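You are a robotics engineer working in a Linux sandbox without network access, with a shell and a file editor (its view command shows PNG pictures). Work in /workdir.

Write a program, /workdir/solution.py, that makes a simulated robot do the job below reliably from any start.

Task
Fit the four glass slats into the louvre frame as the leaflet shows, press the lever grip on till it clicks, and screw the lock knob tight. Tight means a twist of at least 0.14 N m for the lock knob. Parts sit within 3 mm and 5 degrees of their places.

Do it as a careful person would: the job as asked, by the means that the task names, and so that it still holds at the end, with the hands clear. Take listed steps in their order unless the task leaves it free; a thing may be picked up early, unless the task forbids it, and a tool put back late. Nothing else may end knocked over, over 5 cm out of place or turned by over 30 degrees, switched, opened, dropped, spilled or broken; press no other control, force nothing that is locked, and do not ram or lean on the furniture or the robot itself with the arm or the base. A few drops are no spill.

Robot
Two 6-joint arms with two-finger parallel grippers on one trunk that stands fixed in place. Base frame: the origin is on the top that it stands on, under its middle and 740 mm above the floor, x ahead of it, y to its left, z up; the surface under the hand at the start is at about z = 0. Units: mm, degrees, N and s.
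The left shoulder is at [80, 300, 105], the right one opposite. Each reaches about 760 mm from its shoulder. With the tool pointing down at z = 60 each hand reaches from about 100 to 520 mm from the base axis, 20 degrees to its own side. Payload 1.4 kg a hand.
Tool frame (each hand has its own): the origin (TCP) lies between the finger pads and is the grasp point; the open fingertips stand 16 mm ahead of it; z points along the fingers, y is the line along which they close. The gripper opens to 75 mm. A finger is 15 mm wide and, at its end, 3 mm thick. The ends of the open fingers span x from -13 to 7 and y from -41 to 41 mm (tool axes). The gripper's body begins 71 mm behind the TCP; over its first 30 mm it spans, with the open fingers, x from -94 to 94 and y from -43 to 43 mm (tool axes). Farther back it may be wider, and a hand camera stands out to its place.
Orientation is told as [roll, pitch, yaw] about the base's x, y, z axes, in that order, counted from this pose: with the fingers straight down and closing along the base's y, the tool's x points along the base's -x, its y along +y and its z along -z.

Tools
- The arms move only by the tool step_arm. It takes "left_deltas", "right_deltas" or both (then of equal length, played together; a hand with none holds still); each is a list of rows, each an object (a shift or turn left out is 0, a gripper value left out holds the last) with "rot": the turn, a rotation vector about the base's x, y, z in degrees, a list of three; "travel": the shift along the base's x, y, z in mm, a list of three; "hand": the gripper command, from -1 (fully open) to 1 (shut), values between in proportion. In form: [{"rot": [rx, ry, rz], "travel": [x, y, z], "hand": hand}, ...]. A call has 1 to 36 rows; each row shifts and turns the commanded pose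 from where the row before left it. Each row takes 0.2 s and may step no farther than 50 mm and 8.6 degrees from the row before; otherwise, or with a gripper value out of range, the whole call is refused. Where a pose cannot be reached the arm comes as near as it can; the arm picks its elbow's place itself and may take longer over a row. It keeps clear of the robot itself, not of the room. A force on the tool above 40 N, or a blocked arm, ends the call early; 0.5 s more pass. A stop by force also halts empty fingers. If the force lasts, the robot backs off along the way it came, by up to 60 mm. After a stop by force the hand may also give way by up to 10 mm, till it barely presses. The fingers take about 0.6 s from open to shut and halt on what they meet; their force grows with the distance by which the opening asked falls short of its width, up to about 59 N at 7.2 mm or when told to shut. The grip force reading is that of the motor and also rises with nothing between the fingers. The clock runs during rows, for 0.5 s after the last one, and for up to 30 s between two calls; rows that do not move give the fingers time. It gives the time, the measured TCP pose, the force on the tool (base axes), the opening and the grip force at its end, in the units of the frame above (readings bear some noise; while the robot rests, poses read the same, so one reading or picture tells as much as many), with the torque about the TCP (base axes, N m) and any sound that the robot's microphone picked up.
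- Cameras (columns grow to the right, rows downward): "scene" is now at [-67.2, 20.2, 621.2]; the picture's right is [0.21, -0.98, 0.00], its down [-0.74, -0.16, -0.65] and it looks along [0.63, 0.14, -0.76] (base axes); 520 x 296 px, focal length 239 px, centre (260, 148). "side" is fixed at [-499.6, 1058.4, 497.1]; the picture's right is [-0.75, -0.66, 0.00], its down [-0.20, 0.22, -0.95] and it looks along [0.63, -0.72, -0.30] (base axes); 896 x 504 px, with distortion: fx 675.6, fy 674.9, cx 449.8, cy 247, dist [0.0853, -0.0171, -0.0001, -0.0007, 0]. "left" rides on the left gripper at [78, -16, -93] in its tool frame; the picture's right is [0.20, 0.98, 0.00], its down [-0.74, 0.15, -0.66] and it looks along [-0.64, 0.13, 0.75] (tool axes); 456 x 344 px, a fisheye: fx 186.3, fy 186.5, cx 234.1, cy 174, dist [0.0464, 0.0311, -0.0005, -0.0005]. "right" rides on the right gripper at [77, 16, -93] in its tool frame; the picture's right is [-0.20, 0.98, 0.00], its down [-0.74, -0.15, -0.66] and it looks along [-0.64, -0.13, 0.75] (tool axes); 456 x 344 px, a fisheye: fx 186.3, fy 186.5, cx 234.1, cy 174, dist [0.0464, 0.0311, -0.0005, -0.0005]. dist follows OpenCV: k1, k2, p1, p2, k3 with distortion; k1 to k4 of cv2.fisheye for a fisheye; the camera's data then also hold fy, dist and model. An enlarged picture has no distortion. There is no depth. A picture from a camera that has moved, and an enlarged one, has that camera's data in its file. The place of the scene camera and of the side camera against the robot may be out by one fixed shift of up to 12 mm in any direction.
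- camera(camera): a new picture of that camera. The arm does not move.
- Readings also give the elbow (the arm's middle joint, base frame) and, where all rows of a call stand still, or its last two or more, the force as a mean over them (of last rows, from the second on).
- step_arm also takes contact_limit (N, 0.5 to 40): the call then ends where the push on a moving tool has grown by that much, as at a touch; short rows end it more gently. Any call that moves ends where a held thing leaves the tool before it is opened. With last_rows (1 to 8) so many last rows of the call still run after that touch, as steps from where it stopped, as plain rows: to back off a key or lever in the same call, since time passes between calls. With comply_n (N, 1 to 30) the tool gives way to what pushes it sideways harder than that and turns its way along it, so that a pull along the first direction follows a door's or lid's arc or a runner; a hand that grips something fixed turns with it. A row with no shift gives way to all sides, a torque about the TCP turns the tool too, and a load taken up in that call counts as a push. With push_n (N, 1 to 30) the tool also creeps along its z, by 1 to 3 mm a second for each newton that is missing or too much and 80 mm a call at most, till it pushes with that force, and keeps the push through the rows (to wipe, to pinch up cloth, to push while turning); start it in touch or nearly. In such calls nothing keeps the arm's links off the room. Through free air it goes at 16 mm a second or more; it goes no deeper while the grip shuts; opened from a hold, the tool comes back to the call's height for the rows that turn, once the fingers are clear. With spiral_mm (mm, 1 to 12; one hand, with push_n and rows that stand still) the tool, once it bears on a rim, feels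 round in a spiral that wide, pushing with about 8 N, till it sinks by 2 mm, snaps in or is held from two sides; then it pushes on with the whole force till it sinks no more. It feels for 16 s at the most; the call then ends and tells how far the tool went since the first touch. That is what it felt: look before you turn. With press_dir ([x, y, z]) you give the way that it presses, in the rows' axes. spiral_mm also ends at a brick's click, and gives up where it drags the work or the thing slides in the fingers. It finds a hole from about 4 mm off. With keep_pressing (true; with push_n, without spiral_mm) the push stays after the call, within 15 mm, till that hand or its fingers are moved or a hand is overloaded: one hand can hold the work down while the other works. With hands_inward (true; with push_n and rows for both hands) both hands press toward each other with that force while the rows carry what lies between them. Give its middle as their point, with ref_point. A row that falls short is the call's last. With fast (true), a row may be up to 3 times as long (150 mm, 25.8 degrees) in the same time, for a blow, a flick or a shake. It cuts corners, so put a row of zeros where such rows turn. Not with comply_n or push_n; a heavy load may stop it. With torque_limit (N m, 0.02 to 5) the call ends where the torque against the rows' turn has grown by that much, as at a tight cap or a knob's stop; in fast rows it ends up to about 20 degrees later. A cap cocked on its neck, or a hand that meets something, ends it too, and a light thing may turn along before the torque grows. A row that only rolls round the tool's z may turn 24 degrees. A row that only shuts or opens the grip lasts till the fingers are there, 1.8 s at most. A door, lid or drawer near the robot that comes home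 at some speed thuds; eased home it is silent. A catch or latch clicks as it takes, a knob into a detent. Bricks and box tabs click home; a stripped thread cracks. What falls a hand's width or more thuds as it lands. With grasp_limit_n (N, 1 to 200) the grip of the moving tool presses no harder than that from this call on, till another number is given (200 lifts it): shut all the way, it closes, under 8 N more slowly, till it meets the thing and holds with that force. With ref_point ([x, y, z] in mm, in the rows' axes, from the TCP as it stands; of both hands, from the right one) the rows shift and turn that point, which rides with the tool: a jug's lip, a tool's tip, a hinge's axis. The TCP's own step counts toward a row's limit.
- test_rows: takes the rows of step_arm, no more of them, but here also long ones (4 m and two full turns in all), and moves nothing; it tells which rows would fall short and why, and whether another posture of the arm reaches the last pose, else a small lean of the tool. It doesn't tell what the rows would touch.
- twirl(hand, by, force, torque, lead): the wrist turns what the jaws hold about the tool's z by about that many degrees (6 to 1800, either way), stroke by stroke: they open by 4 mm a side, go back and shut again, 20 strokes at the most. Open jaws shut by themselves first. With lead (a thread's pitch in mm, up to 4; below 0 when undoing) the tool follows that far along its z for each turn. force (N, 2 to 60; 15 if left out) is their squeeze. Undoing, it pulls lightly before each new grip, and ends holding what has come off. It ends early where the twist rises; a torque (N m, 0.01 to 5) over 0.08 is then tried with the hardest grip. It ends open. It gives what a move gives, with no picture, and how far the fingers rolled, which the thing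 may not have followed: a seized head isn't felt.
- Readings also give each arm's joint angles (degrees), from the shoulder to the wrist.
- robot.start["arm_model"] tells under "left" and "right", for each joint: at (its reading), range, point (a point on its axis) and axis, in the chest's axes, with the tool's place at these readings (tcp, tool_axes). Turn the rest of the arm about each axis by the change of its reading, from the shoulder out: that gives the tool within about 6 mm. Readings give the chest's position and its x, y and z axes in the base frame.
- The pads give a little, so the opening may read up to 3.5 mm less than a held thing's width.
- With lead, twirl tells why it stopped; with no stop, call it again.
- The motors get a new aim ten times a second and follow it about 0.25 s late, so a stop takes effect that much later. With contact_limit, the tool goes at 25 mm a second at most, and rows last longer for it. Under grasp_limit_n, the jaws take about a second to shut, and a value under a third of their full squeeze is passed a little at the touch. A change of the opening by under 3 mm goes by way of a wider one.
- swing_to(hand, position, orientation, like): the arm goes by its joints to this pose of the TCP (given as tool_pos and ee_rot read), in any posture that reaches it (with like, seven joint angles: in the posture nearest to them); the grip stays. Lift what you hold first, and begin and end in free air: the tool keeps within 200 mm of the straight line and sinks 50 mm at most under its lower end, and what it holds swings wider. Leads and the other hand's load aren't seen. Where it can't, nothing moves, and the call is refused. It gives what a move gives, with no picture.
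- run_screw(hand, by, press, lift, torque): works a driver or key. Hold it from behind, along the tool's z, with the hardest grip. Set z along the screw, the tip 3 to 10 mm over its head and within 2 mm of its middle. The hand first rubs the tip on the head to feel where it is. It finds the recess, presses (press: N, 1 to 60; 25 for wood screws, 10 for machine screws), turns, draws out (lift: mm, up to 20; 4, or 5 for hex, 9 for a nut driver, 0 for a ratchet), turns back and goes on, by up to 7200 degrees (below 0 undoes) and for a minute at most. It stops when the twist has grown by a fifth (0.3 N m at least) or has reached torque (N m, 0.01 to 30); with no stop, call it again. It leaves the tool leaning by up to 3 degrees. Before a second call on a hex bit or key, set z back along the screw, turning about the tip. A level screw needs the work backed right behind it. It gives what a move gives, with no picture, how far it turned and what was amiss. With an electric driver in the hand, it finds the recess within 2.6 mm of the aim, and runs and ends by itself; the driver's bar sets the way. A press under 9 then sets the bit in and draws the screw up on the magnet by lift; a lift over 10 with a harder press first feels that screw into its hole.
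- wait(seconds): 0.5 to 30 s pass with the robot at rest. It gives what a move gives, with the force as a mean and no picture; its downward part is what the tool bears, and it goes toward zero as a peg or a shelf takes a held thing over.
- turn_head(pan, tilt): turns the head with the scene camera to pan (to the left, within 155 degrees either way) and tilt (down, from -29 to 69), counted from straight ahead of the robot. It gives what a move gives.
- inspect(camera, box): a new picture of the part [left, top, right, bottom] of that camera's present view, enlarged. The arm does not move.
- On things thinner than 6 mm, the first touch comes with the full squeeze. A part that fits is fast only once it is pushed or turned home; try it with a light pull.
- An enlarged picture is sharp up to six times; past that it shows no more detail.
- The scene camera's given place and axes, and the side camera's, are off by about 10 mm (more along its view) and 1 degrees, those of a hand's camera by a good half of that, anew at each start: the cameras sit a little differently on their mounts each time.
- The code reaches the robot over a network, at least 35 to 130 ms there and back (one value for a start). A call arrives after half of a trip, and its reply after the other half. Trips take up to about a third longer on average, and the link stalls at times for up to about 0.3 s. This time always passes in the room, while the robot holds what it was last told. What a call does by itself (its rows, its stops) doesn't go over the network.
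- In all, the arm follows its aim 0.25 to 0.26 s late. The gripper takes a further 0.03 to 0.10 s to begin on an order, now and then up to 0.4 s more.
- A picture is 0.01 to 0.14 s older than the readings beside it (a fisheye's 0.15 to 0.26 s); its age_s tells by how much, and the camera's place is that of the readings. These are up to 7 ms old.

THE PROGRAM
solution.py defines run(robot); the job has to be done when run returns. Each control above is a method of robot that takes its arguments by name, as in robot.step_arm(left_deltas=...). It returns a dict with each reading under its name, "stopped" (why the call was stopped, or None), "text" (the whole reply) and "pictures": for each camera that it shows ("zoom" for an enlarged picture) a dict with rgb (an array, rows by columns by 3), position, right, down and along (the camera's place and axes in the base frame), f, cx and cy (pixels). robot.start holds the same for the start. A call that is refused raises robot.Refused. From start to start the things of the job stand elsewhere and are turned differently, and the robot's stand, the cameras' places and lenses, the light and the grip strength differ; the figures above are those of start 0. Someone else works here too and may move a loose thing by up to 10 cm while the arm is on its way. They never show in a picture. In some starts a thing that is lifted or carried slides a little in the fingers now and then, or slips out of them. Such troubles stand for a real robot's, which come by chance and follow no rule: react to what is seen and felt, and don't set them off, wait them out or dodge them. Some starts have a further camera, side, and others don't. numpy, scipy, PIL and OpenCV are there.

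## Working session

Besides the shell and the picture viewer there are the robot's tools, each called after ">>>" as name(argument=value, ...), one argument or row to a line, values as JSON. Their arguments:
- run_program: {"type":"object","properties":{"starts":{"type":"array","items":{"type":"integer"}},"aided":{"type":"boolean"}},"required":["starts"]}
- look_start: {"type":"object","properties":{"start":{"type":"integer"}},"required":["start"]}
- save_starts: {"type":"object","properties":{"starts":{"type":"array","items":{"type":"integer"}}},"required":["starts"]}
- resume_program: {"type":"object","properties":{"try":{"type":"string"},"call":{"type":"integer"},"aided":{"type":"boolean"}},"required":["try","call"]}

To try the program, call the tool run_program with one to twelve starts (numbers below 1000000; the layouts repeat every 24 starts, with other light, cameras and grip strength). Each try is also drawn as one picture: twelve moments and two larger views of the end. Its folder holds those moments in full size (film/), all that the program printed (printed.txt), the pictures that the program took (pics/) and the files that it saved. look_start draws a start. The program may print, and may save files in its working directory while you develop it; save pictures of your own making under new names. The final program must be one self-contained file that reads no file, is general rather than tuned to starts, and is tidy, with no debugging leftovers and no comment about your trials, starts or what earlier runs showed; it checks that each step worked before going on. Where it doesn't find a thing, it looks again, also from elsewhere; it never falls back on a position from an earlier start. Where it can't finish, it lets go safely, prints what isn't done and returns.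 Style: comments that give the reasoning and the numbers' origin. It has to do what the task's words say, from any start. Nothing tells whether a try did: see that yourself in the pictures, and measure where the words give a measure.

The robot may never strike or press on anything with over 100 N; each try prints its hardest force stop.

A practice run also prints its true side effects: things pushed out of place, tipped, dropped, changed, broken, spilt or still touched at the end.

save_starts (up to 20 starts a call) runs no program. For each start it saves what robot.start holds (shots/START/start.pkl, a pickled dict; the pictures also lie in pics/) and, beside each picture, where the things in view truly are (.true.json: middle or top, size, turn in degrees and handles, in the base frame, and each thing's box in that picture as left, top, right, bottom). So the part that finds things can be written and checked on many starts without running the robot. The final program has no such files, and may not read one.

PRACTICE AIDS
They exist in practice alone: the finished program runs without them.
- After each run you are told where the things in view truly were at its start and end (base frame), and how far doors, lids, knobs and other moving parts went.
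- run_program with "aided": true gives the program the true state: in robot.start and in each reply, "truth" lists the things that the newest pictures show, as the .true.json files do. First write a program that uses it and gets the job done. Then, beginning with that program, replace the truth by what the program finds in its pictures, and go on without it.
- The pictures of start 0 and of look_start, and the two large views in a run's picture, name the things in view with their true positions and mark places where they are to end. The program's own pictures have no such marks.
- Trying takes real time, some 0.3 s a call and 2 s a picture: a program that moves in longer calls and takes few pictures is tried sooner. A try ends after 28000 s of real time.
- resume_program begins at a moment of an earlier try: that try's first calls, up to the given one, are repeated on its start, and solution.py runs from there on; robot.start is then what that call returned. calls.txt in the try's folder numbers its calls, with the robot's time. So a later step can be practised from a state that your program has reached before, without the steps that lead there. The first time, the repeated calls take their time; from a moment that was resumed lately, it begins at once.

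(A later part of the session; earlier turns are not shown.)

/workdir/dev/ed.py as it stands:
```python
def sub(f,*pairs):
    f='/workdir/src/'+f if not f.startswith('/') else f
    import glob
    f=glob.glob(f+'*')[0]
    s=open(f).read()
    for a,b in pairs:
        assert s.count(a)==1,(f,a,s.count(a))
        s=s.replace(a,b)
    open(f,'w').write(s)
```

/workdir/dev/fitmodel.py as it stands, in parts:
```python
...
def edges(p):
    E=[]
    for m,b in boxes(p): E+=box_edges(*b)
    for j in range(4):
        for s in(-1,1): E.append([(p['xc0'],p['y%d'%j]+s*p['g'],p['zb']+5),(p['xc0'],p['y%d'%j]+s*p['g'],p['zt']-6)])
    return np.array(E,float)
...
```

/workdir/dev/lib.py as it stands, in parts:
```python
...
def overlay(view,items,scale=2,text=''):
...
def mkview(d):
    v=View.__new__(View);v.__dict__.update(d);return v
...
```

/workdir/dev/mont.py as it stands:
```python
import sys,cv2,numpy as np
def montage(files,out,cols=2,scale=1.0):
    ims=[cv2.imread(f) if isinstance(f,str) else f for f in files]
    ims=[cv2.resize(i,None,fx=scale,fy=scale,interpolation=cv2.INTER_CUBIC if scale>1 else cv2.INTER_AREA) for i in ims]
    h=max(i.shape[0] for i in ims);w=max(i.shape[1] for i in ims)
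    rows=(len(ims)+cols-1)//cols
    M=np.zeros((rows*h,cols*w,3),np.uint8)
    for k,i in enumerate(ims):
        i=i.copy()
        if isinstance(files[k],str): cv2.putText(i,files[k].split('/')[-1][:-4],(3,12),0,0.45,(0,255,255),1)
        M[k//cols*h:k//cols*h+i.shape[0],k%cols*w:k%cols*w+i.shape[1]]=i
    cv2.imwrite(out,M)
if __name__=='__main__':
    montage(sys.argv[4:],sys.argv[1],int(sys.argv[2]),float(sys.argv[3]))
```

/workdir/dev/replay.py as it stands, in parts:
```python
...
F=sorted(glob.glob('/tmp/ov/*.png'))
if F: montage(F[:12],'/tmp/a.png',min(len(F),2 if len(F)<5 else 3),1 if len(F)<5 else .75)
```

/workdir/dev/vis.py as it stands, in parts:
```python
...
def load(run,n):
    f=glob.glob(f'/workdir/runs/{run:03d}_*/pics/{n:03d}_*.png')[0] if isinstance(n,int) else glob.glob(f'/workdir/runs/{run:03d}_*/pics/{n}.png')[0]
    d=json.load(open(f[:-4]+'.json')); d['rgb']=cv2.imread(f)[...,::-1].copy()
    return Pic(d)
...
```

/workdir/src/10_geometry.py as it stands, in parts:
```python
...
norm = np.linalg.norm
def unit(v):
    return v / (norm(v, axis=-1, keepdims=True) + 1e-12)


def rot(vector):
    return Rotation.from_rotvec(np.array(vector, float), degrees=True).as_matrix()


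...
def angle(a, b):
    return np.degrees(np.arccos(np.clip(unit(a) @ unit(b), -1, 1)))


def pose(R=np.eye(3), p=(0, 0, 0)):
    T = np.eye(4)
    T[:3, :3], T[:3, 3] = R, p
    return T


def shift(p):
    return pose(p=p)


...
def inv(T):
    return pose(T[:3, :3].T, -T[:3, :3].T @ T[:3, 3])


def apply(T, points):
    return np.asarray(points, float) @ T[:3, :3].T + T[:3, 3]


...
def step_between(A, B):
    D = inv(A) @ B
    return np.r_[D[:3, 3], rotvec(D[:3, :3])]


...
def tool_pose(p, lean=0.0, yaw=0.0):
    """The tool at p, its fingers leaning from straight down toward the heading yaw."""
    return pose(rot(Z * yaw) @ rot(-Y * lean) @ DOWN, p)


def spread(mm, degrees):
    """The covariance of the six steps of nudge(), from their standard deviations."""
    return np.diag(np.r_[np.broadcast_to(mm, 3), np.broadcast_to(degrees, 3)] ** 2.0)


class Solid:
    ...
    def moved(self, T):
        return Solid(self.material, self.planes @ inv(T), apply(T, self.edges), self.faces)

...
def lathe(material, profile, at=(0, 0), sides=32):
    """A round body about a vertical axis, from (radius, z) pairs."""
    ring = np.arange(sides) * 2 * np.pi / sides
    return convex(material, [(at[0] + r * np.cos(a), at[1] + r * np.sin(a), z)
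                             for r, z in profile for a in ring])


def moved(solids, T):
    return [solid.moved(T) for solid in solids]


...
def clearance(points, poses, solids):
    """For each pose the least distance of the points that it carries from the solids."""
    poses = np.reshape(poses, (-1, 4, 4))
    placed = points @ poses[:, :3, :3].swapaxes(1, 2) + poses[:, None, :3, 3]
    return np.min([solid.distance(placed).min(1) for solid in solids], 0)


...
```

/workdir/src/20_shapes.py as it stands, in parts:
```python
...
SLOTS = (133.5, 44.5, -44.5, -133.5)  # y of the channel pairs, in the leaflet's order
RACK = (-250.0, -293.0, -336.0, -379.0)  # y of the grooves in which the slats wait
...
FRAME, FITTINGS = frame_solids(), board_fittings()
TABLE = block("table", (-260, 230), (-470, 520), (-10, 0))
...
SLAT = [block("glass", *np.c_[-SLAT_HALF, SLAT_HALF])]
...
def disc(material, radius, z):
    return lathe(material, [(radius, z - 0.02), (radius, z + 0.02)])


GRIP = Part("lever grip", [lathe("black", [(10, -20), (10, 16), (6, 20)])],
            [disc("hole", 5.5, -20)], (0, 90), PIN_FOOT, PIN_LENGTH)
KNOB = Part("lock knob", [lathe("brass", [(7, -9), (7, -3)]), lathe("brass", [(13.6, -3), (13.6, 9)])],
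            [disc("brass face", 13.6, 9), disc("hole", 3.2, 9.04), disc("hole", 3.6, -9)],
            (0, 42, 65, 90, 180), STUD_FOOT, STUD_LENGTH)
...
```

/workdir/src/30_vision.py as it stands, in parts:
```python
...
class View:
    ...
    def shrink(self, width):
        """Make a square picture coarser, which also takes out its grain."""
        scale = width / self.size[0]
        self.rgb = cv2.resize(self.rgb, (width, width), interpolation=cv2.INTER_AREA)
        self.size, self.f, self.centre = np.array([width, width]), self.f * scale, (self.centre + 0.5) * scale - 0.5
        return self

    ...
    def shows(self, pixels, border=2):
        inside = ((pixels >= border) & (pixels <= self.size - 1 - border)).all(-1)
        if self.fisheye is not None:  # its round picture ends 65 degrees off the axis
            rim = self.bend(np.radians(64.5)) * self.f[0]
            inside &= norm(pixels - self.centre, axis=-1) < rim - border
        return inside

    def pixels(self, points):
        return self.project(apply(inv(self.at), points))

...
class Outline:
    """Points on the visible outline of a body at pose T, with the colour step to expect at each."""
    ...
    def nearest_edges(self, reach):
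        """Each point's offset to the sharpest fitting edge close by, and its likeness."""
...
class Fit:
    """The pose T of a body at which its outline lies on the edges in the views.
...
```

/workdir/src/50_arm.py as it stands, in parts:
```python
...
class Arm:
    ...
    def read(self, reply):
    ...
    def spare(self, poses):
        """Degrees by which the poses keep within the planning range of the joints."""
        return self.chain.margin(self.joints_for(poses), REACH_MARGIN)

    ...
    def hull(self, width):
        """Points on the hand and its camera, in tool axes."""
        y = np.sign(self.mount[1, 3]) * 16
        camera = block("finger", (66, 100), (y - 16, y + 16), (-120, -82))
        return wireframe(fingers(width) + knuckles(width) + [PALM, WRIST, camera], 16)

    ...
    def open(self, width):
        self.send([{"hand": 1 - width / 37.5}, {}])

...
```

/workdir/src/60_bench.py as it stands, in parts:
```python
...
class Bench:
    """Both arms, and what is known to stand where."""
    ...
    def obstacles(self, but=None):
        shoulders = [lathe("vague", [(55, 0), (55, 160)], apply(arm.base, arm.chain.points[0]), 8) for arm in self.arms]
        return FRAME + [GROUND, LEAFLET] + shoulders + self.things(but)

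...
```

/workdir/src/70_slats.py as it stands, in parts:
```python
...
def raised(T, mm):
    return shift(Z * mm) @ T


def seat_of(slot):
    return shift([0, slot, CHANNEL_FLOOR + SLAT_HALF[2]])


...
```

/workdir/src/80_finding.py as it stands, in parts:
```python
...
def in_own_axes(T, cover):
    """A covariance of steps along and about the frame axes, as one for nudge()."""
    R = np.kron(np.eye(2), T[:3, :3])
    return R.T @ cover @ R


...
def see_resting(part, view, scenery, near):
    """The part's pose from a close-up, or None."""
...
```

View /tmp/b.png

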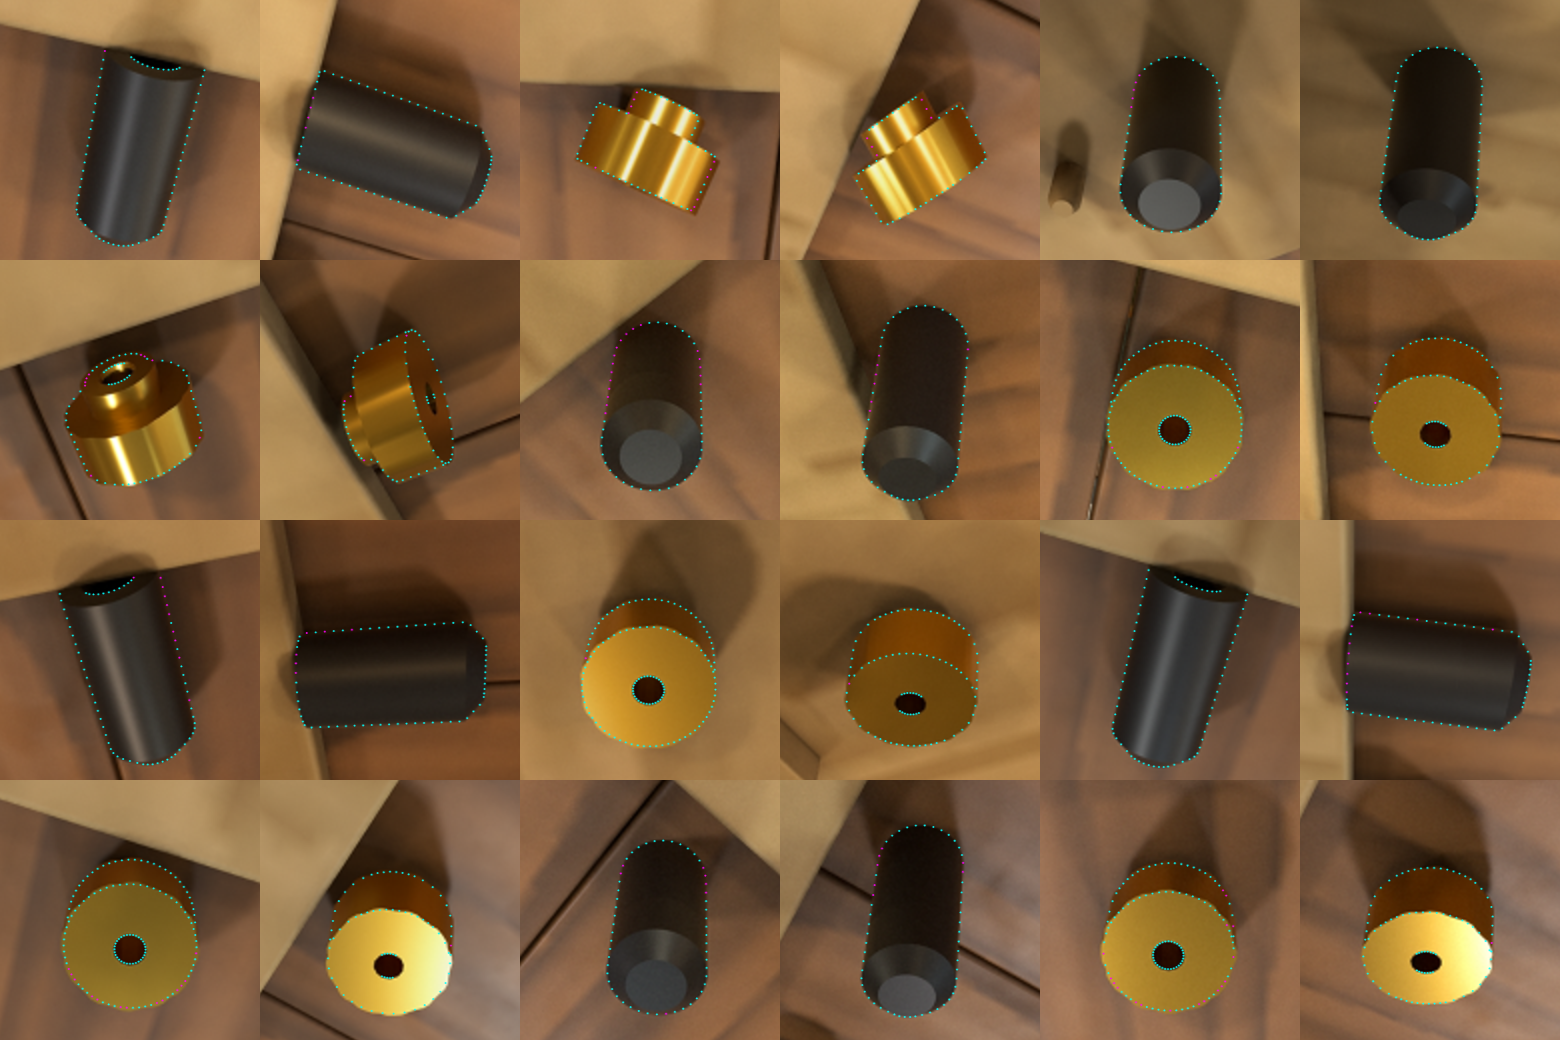

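```bash
cd /workdir && cat > /tmp/t2.py <<'E'
exec(open('/workdir/dev/lib.py').read())
sl=[SLAT[0].moved(shift([0,y,62])) for y in RACK]
def log(*a): pass
V={GRIP.name:[],KNOB.name:[]}
for n in (0,1,5,7,8,24,25):
    D=pickle.load(open(f'/workdir/runs/016_start{n}/parts.pkl','rb'))
    for k,(nm,v,z,t) in enumerate(D['close']):
        P=GRIP if nm==GRIP.name else KNOB
        sc=FRAME[:1]+[TABLE]
        T=see_resting(P,mkview(z).shrink(170),sc,np.array(D['truth'][nm]['centre'])-D['F']);V[nm].append([mkview(z).shrink(300),T])
def knob(p):
    hr,hh,r,h,r1,r2=p
    return [lathe("brass", [(hr, -3-hh), (hr, -3)]), lathe("brass", [(r, -3), (r, h-3)]),disc("brass face", r, h-3), disc("hole", r1, h-2.96), disc("hole", r2, -3-hh)]
def grip(p):
    r,h,c,rt,rh=p
    return [lathe("black", [(r, -h/2), (r, h/2-c), (rt, h/2)]),disc("hole", rh, -h/2),disc("hole",rt,h/2)]
for nm,mk,p in((KNOB.name,knob,np.array([7,6,13.6,12.5,3.2,3.6])),(GRIP.name,grip,np.array([10,40,4,6,5.5]))):
  for it in range(4):
    H=np.eye(len(p))*.5;g=np.zeros(len(p));zs=[]
    for e in V[nm]:
        v,T=e;pr=in_own_axes(T,spread((2,2,1),(.5,.5,.1) if T[2,2]>.99 else 3))
        f=Fit([v],mk(p),T,pr,sc,4);o=Outline(v,mk(p),f.T,sc,4);off,lk=o.nearest_edges(4);w=lk/(1+(off/1.5)**2)
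        c0=np.vstack([s.edges.reshape(-1,3) for s in mk(p)])
        J=[]
        pts=o.points;rad=norm(pts[:,:2],axis=1);u=np.c_[unit(pts[:,:2]),0*rad];zz=pts[:,2]
        if mk is knob:
            hr,hh,r,h,r1,r2=p;hub=abs(rad-hr)<.3;big=rad>12
            D_=[u*hub[:,None],-Z*(np.clip((-3-zz)/hh,0,1))[:,None],u*big[:,None],Z*np.clip((zz+3)/h,0,1)[:,None],u*((rad<5.5)&(zz>0))[:,None],u*((rad<5.5)&(zz<0))[:,None]]
        else:
            r,h,c,rt,rh=p;k=np.clip((zz-(h/2-c))/c,0,1);hole=(rad<8)&(zz<0)
            D_=[u*((1-k)*~hole)[:,None],Z*np.clip(zz/(h/2-c),-1,1)[:,None]/2,-Z*((zz>h/2-c-.1)*(1-k))[:,None],u*k[:,None],u*hole[:,None]]
        J=np.stack([((v.pixels(apply(f.T,pts+.01*d))-o.pixels)*o.normals).sum(1)/.01 for d in D_],1)
        A=(o.slopes.T*w)@o.slopes+np.linalg.inv(pr);B=(o.slopes.T*w)@J
        H+=(J.T*w)@J-B.T@np.linalg.solve(A,B);g+=(J.T*w)@off-B.T@np.linalg.solve(A,(o.slopes.T*w)@off-np.linalg.inv(pr)@step_between(T,f.T));zs.append(f.T[2,3])
    p=p+np.linalg.solve(H,g);print(nm,p,np.sqrt(np.diag(np.linalg.inv(H))))
  print(np.array(zs))
E
python3 /tmp/t2.py; python3 - <<'E'
import json,glob
for n in (0,1,2,5):
  for f in sorted(glob.glob(f'/workdir/shots/{n}/pics/*.true.json'))[:4]:
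    d=json.load(open(f))
    for t in (d if isinstance(d,list) else d.get('things',[])):
        if t['name'] in('lock knob','lever grip'): print(n,{k:v for k,v in t.items() if k!='box'})
E
```

```text
lock knob [ 7.66  6.08 13.82 12.17  3.28  3.83] [0.07 0.04 0.03 0.04 0.02 0.07]
lock knob [ 7.98  6.03 13.87 12.12  3.29  3.92] [0.05 0.04 0.03 0.04 0.02 0.06]
lock knob [ 8.05  6.02 13.88 12.11  3.29  3.93] [0.04 0.04 0.03 0.04 0.02 0.06]
lock knob [ 8.07  6.02 13.88 12.11  3.29  3.94] [0.04 0.04 0.03 0.04 0.02 0.06]
[14.23 12.71 14.63 13.38  9.8   9.35 21.59 20.93 10.55  9.92 14.03 12.49 14.24 13.3 ]
lever grip [ 9.98 40.32  3.95  6.05  5.28] [0.02 0.12 0.07 0.04 0.16]
lever grip [ 9.97 40.37  3.95  6.05  5.34] [0.02 0.12 0.07 0.04 0.14]
lever grip [ 9.97 40.36  3.95  6.05  5.34] [0.02 0.12 0.07 0.04 0.15]
lever grip [ 9.97 40.37  3.95  6.05  5.32] [0.02 0.12 0.07 0.04 0.15]
[10.15  9.36 32.6  31.98 21.06 20.66  9.8   9.84 10.65 10.11 10.13  9.25 32.38 31.67]
0 {'name': 'lever grip', 'centre': [250.0, 520.0, 10.0], 'size': [20.0, 20.0, 40.0], 'yaw': 179.0, 'tilt': 89, 'foot_top_z': [-4.0, 24.0]}
0 {'name': 'lock knob', 'centre': [318.0, 512.0, 13.0], 'size': [28.0, 27.0, 18.0], 'yaw': -46.0, 'tilt': 60, 'foot_top_z': [-8.0, 34.0]}
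0 {'name': 'lever grip', 'centre': [250.0, 520.0, 10.0], 'size': [20.0, 20.0, 40.0], 'yaw': 179.0, 'tilt': 89, 'foot_top_z': [-4.0, 24.0]}
0 {'name': 'lock knob', 'centre': [318.0, 512.0, 13.0], 'size': [28.0, 27.0, 18.0], 'yaw': -46.0, 'tilt': 60, 'foot_top_z': [-8.0, 34.0]}
0 {'name': 'lever grip', 'centre': [250.0, 520.0, 10.0], 'size': [20.0, 20.0, 40.0], 'yaw': 179.0, 'tilt': 89, 'foot_top_z': [-4.0, 24.0]}
0 {'name': 'lock knob', 'centre': [318.0, 512.0, 13.0], 'size': [28.0, 27.0, 18.0], 'yaw': -46.0, 'tilt': 60, 'foot_top_z': [-8.0, 34.0]}
0 {'name': 'lever grip', 'centre': [250.0, 520.0, 10.0], 'size': [20.0, 20.0, 40.0], 'yaw': 179.0, 'tilt': 89, 'foot_top_z': [-4.0, 24.0]}
0 {'name': 'lock knob', 'centre': [318.0, 512.0, 13.0], 'size': [28.0, 27.0, 18.0], 'yaw': -46.0, 'tilt': 60, 'foot_top_z': [-8.0, 34.0]}
1 {'name': 'lever grip', 'centre': [381.0, 444.0, 32.0], 'size': [20.0, 20.0, 40.0], 'yaw': -115.0, 'tilt': 0, 'foot_top_z': [12.0, 52.0]}
1 {'name': 'lock knob', 'centre': [437.0, 516.0, 13.0], 'size': [28.0, 27.0, 18.0], 'yaw': -179.0, 'tilt': 90, 'foot_top_z': [-4.0, 31.0]}
1 {'name': 'lever grip', 'centre': [381.0, 444.0, 32.0], 'size': [20.0, 20.0, 40.0], 'yaw': -115.0, 'tilt': 0, 'foot_top_z': [12.0, 52.0]}
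1 {'name': 'lock knob', 'centre': [437.0, 516.0, 13.0], 'size': [28.0, 27.0, 18.0], 'yaw': -179.0, 'tilt': 90, 'foot_top_z': [-4.0, 31.0]}
1 {'name': 'lever grip', 'centre': [381.0, 444.0, 32.0], 'size': [20.0, 20.0, 40.0], 'yaw': -115.0, 'tilt': 0, 'foot_top_z': [12.0, 52.0]}
1 {'name': 'lock knob', 'centre': [437.0, 516.0, 13.0], 'size': [28.0, 27.0, 18.0], 'yaw': -179.0, 'tilt': 90, 'foot_top_z': [-4.0, 31.0]}
1 {'name': 'lever grip', 'centre': [381.0, 444.0, 32.0], 'size': [20.0, 20.0, 40.0], 'yaw': -115.0, 'tilt': 0, 'foot_top_z': [12.0, 52.0]}
1 {'name': 'lock knob', 'centre': [437.0, 516.0, 13.0], 'size': [28.0, 27.0, 18.0], 'yaw': -179.0, 'tilt': 90, 'foot_top_z': [-4.0, 31.0]}
2 {'name': 'lever grip', 'centre': [311.0, 522.0, 20.0], 'size': [20.0, 20.0, 40.0], 'yaw': 42.0, 'tilt': 0, 'foot_top_z': [0.0, 40.0]}
2 {'name': 'lock knob', 'centre': [286.0, 472.0, 21.0], 'size': [28.0, 27.0, 18.0], 'yaw': 57.0, 'tilt': 0, 'foot_top_z': [12.0, 30.0]}
2 {'name': 'lever grip', 'centre': [311.0, 522.0, 20.0], 'size': [20.0, 20.0, 40.0], 'yaw': 42.0, 'tilt': 0, 'foot_top_z': [0.0, 40.0]}
2 {'name': 'lock knob', 'centre': [286.0, 472.0, 21.0], 'size': [28.0, 27.0, 18.0], 'yaw': 57.0, 'tilt': 0, 'foot_top_z': [12.0, 30.0]}
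2 {'name': 'lever grip', 'centre': [311.0, 522.0, 20.0], 'size': [20.0, 20.0, 40.0], 'yaw': 42.0, 'tilt': 0, 'foot_top_z': [0.0, 40.0]}
2 {'name': 'lock knob', 'centre': [286.0, 472.0, 21.0], 'size': [28.0, 27.0, 18.0], 'yaw': 57.0, 'tilt': 0, 'foot_top_z': [12.0, 30.0]}
2 {'name': 'lever grip', 'centre': [311.0, 522.0, 20.0], 'size': [20.0, 20.0, 40.0], 'yaw': 42.0, 'tilt': 0, 'foot_top_z': [0.0, 40.0]}
2 {'name': 'lock knob', 'centre': [286.0, 472.0, 21.0], 'size': [28.0, 27.0, 18.0], 'yaw': 57.0, 'tilt': 0, 'foot_top_z': [12.0, 30.0]}
5 {'name': 'lever grip', 'centre': [338.0, 415.0, 20.0], 'size': [20.0, 20.0, 40.0], 'yaw': 159.0, 'tilt': 0, 'foot_top_z': [0.0, 40.0]}
5 {'name': 'lock knob', 'centre': [277.0, 427.0, 9.0], 'size': [28.0, 27.0, 18.0], 'yaw': 122.0, 'tilt': 0, 'foot_top_z': [0.0, 18.0]}
5 {'name': 'lever grip', 'centre': [338.0, 415.0, 20.0], 'size': [20.0, 20.0, 40.0], 'yaw': 159.0, 'tilt': 0, 'foot_top_z': [0.0, 40.0]}
5 {'name': 'lock knob', 'centre': [277.0, 427.0, 9.0], 'size': [28.0, 27.0, 18.0], 'yaw': 122.0, 'tilt': 0, 'foot_top_z': [0.0, 18.0]}
5 {'name': 'lever grip', 'centre': [338.0, 415.0, 20.0], 'size': [20.0, 20.0, 40.0], 'yaw': 159.0, 'tilt': 0, 'foot_top_z': [0.0, 40.0]}
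5 {'name': 'lock knob', 'centre': [277.0, 427.0, 9.0], 'size': [28.0, 27.0, 18.0], 'yaw': 122.0, 'tilt': 0, 'foot_top_z': [0.0, 18.0]}
5 {'name': 'lever grip', 'centre': [338.0, 415.0, 20.0], 'size': [20.0, 20.0, 40.0], 'yaw': 159.0, 'tilt': 0, 'foot_top_z': [0.0, 40.0]}
5 {'name': 'lock knob', 'centre': [277.0, 427.0, 9.0], 'size': [28.0, 27.0, 18.0], 'yaw': 122.0, 'tilt': 0, 'foot_top_z': [0.0, 18.0]}
```

```bash
cd /workdir && python3 - <<'E'
import sys;sys.path.insert(0,'dev')
from ed import sub
sub('20',('''[lathe("brass", [(7, -9), (7, -3)]), lathe("brass", [(13.6, -3), (13.6, 9)])],
            [disc("brass face", 13.6, 9), disc("hole", 3.2, 9.04), disc("hole", 3.6, -9)],
            (0, 42, 65, 90, 180)''','''[lathe("brass", [(8, -9), (8, -3)]), lathe("brass", [(13.8, -3), (13.8, 9)])],
            [disc("brass face", 13.8, 9), disc("hole", 3.3, 9.04), disc("hole", 3.9, -9)],
            (0, 46, 65, 90, 180)'''),('disc("hole", 5.5, -20)','disc("hole", 5.3, -20)'))
E
cat >> dev/lib.py <<'E'
class FakeRobot:
    def __init__(s,n): s.start=pickle.load(open(f'/workdir/shots/{n}/start.pkl','rb'))
def truth_of(n):
    out={}
    for f in glob.glob(f'/workdir/shots/{n}/pics/*.true.json'):
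        d=json.load(open(f))
        for t in (d if isinstance(d,list) else d.get('things',[])): out[t['name']]=t
    return out
def fake_bench(n,done=True):
    b=Bench(FakeRobot(n));tr=truth_of(n);F=np.array(tr['louvre frame']['centre'])*[1,1,0];P={}
    for a in b.arms: a.base=shift(-F)
    if done: b.racked={};b.fitted={s:moved(SLAT,seat_of(s)) for s in SLOTS}
    for p in (GRIP,KNOB):
        if p.name in tr:
            t=tr[p.name];P[p]=pose(rot(Z*90)@rot(Y*t['tilt']),np.array(t['centre'])-F);b.loose[p.name]=moved(p.body,P[p])
    return b,P,F
E
cat > /tmp/t3.py <<'E'
exec(open('/workdir/dev/lib.py').read())
def G(h,l,y): return tool_pose([0,0,h],l,y)@shift([0,0,-10])
Ls=np.arange(-90,91,10);Ys=np.arange(0,360,15)
for n in range(24):
    b,P,F=fake_bench(n);a=b.arms[0]
    for p,T in P.items():
        g=np.array([G(3,l,y) for l in Ls for y in Ys]);hull=a.hull(2*p.radius+16)
        def ok(places,obst):
            s=np.min([a.spare(pl@g) for pl in places],0)>0
            s&=abs((places[0]@g)[:,2,1])<.3
            for pl in places:
                if s.any(): s[s]=(clearance(hull,pl@g[s],[o for o in obst if o.material not in('board','table')])>5)&(clearance(hull[hull[:,2]<-20],pl@g[s],obst)>8)
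            return s.reshape(len(Ls),-1).sum(1)
        k=ok([T,raised(T,45)],b.obstacles(p.name));m=ok([p.seat,raised(p.seat,p.post_length+12)],[o for o in b.obstacles(p.name) if o not in FRAME[-4:]]+(moved(GRIP.body,GRIP.seat) if p is KNOB else []))
        f=lambda k:''.join('.123456789ABCDEFGHIJKLMNOP'[i] for i in k)
        print('%2d'%n,F[:2],p.name[-4:],'%4d %4d t%2d'%(*T[:2,3],angle(T[:3,2],Z)),f(k[:9]),f(k[9:10]),f(k[10:]),' | ',f(m[:9]),f(m[9:10]),f(m[10:]),Ls[(k>0)&(m>0)])
E
time python3 /tmp/t3.py
```

```text
 0 [365. 190.] grip -115  330 t89 ......... . .....1233  |  ..2222431 . 9A98882.. [60 70]
 0 [365. 190.] knob  -47  322 t60 ..11..... . ...1233..  |  ...233433 A FBA7653.. [-60  40  50  60  70]
 1 [365. 190.] grip   16  254 t 0 ....13445 C B6652....  |  ..2222431 . 9998882.. [-50 -40 -30 -20 -10  10  20  30  40  50]
 1 [365. 190.] knob   72  326 t89 ......... . ......112  |  ...233433 A FBA7653.. [70]
 2 [365. 190.] grip  -54  332 t 0 .....368H G FB87.....  |  ..2222431 . 9998882.. [-40 -30 -20 -10  10  20  30  40]
 2 [365. 190.] knob  -79  282 t 0 .....345C C G777.....  |  ...233433 A FBA7653.. [-40 -30 -20 -10   0  10  20  30  40]
 3 [365. 190.] grip -113  265 t 0 ....3558C E GA884....  |  ..2222431 . 9A98882.. [-50 -40 -30 -20 -10  10  20  30  40  50]
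 3 [365. 190.] knob  -19  329 t 0 ......46C G GA63.....  |  ...233433 A FBA7653.. [-30 -20 -10   0  10  20  30  40]
 4 [315. 290.] grip -120  274 t 0 ....4456E G F9765....  |  ......... . 47321.... [10 20 30 40 50]
 4 [315. 290.] knob   23  231 t 0 ......234 . ...1.....  |  ...122333 A D85421... [-30 -20 -10  40]
 5 [365.  90.] grip  -27  325 t 0 .....258G G GA87.....  |  ..2223443 . 9BB77741. [-40 -30 -20 -10  10  20  30  40]
 5 [365.  90.] knob  -88  337 t 0 ......6DE H FD97.....  |  ...222333 7 EB965552. [-30 -20 -10   0  10  20  30  40]
 6 [315. 140.] grip  -90  337 t 0 .....59IH G FDA7.....  |  ..123243. . 9996542.. [-40 -30 -20  10  20  30  40]
 6 [315. 140.] knob   48  353 t 0 ......79E G FFA4.....  |  ...333335 A FCA65431. [-30 -20 -10   0  10  20  30  40]
 7 [315. 190.] grip   83  330 t89 ......... . ......122  |  ..111121. . 8854432.. [70]
 7 [315. 190.] knob  109  253 t 0 ......334 A 9765.....  |  ...334345 A FC96542.. [-30 -20 -10   0  10  20  30  40]
 8 [315. 240.] grip   -4  330 t89 ......... . ......122  |  ......... . 68522.... []
 8 [315. 240.] knob   54  328 t 0 .......58 G FA73.....  |  ...244444 B FB76432.. [-20 -10   0  10  20  30  40]
 9 [315. 240.] grip   86  335 t 0 .....2245 8 FB87.....  |  ......... . 68522.... [10 20 30 40]
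 9 [315. 240.] knob  -70  285 t 0 .....468D D F775.....  |  ...244444 B FB76432.. [-40 -30 -20 -10   0  10  20  30  40]
10 [365. 290.] grip  -89  332 t 0 .....3579 G FB87.....  |  ...43433. . 8987654.. [-40 -30 -20  10  20  30  40]
10 [365. 290.] knob   -2  345 t 0 ......245 7 FD82.....  |  ...132322 A FB96441.. [-30 -20 -10   0  10  20  30  40]
11 [315.  90.] grip   90  328 t 0 .....335B G FA98.....  |  ..2232443 . AAA77631. [-40 -30 -20 -10  10  20  30  40]
11 [315.  90.] knob -120  265 t 0 .....59BA 8 B542.....  |  ...333333 A FC965442. [-40 -30 -20 -10   0  10  20  30  40]
12 [365. 190.] grip -137  244 t 0 ....346BB C C9653....  |  ..2222431 . 9A98882.. [-50 -40 -30 -20 -10  10  20  30  40  50]
12 [365. 190.] knob  -13  349 t 0 ......77A G FEA3.....  |  ...233433 A FBA7653.. [-30 -20 -10   0  10  20  30  40]
13 [365. 140.] grip   10  291 t 0 ....23448 G G9763....  |  ..1332443 . AAA88731. [-50 -40 -30 -20 -10  10  20  30  40  50]
13 [365. 140.] knob   62  328 t 0 ......338 G FA73.....  |  ...233343 A GC97554.. [-30 -20 -10   0  10  20  30  40]
14 [365.  90.] grip  -40  235 t 0 ....14567 1 .5643....  |  ..2223443 . 9BB77741. [-50 -40 -30 -20 -10  20  30  40  50]
14 [365.  90.] knob   63  354 t 0 ......769 G FEC5.....  |  ...222333 7 EB865552. [-30 -20 -10   0  10  20  30  40]
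15 [365. 190.] grip  -32  255 t 0 ....1345B C B7553....  |  ..2222431 . 9998882.. [-50 -40 -30 -20 -10  10  20  30  40  50]
15 [365. 190.] knob   34  358 t 0 ......467 G FEA4.....  |  ...233433 A FBA7653.. [-30 -20 -10   0  10  20  30  40]
16 [365. 190.] grip  -54  332 t89 ......... . .....1123  |  ..2222431 . 9A98882.. [60 70]
16 [365. 190.] knob   53  354 t 0 ......556 B FEA4.....  |  ...233433 A FBA7653.. [-30 -20 -10   0  10  20  30  40]
17 [315. 140.] grip  -20  273 t 0 ....1556C G F7661....  |  ..123243. . 9996542.. [-50 -40 -30 -20  10  20  30  40  50]
17 [315. 140.] knob  104  304 t 0 .....2335 G GA74.....  |  ...333335 A FCA6543.. [-40 -30 -20 -10   0  10  20  30  40]
18 [315. 190.] grip -131  257 t 0 ....457DD E D7543....  |  ..111121. . 8854432.. [-50 -40 -30 -20  10  20  30  40  50]
18 [315. 190.] knob   89  274 t 0 .....1344 B F885.....  |  ...334345 A FC96552.. [-40 -30 -20 -10   0  10  20  30  40]
19 [365. 140.] grip  -97  222 t 0 ......355 . .........  |  ..1332443 . AAA88731. [-30 -20 -10]
19 [365. 140.] knob -122  299 t 0 .....57DE G GA98.....  |  ...233343 A GC97554.. [-40 -30 -20 -10   0  10  20  30  40]
20 [365. 190.] grip  -57  256 t 0 ....1445B D B8664....  |  ..2222431 . 9A98882.. [-50 -40 -30 -20 -10  10  20  30  40  50]
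20 [365. 190.] knob   68  330 t 0 ......348 A F963.....  |  ...233433 A FBA7653.. [-30 -20 -10   0  10  20  30  40]
21 [365. 190.] grip -106  222 t 0 .....1245 . .........  |  ..2222431 . 9998882.. [-40 -30 -20 -10]
21 [365. 190.] knob   23  333 t 0 ......359 G FA84.....  |  ...233433 A FBA7653.. [-30 -20 -10   0  10  20  30  40]
22 [365. 240.] grip -112  289 t 0 ....3456E G F9976....  |  ..133344. . 9997654.. [-50 -40 -30 -20  10  20  30  40  50]
22 [365. 240.] knob   14  340 t 0 ......457 G FD83.....  |  ...233333 A GC97662.. [-30 -20 -10   0  10  20  30  40]
23 [365. 190.] grip   15  322 t 0 .....3349 G FA76.....  |  ..2222431 . 9A98882.. [-40 -30 -20 -10  10  20  30  40]
23 [365. 190.] knob   -2  236 t 0 ......347 1 ..23.....  |  ...233433 A FBA7653.. [-30 -20 -10   0  30  40]
real	0m14.873s
user	0m14.453s
sys	0m0.336s
```

```bash
cd /workdir && cat > /tmp/t4.py <<'E'
exec(open('/workdir/dev/lib.py').read())
ims=[]
PEG=[lathe("hole",[(2.8,12),(2.8,26)],(40,250),16)]
for n in (1,25,7,11,8,10,0):
    D=pickle.load(open(f'/workdir/runs/016_start{n}/parts.pkl','rb'))
    for k,(nm,v,z,t) in enumerate(D['close']):
        for w in (mkview(z),mkview(v)):
            p=w.pixels([40,250,19])
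            if w.shows(p,20) and (n in(1,25) or k%2==0):
                r=int(w.f[0]*16/norm(w.at[:3,3]-[40,250,19]));s=1 if w.fisheye is None else 5
                im=overlay(w,[(PEG,np.eye(4),[])],s);im=cv2.getRectSubPix(im,(2*r*s,2*r*s),tuple(p*s));im=cv2.resize(im,(200,200));cv2.putText(im,str(n),(3,14),0,.5,(0,255,255));ims.append(im);break
montage(ims,'/tmp/a.png',6)
E
python3 /tmp/t4.py
```

```text
(no output)
```

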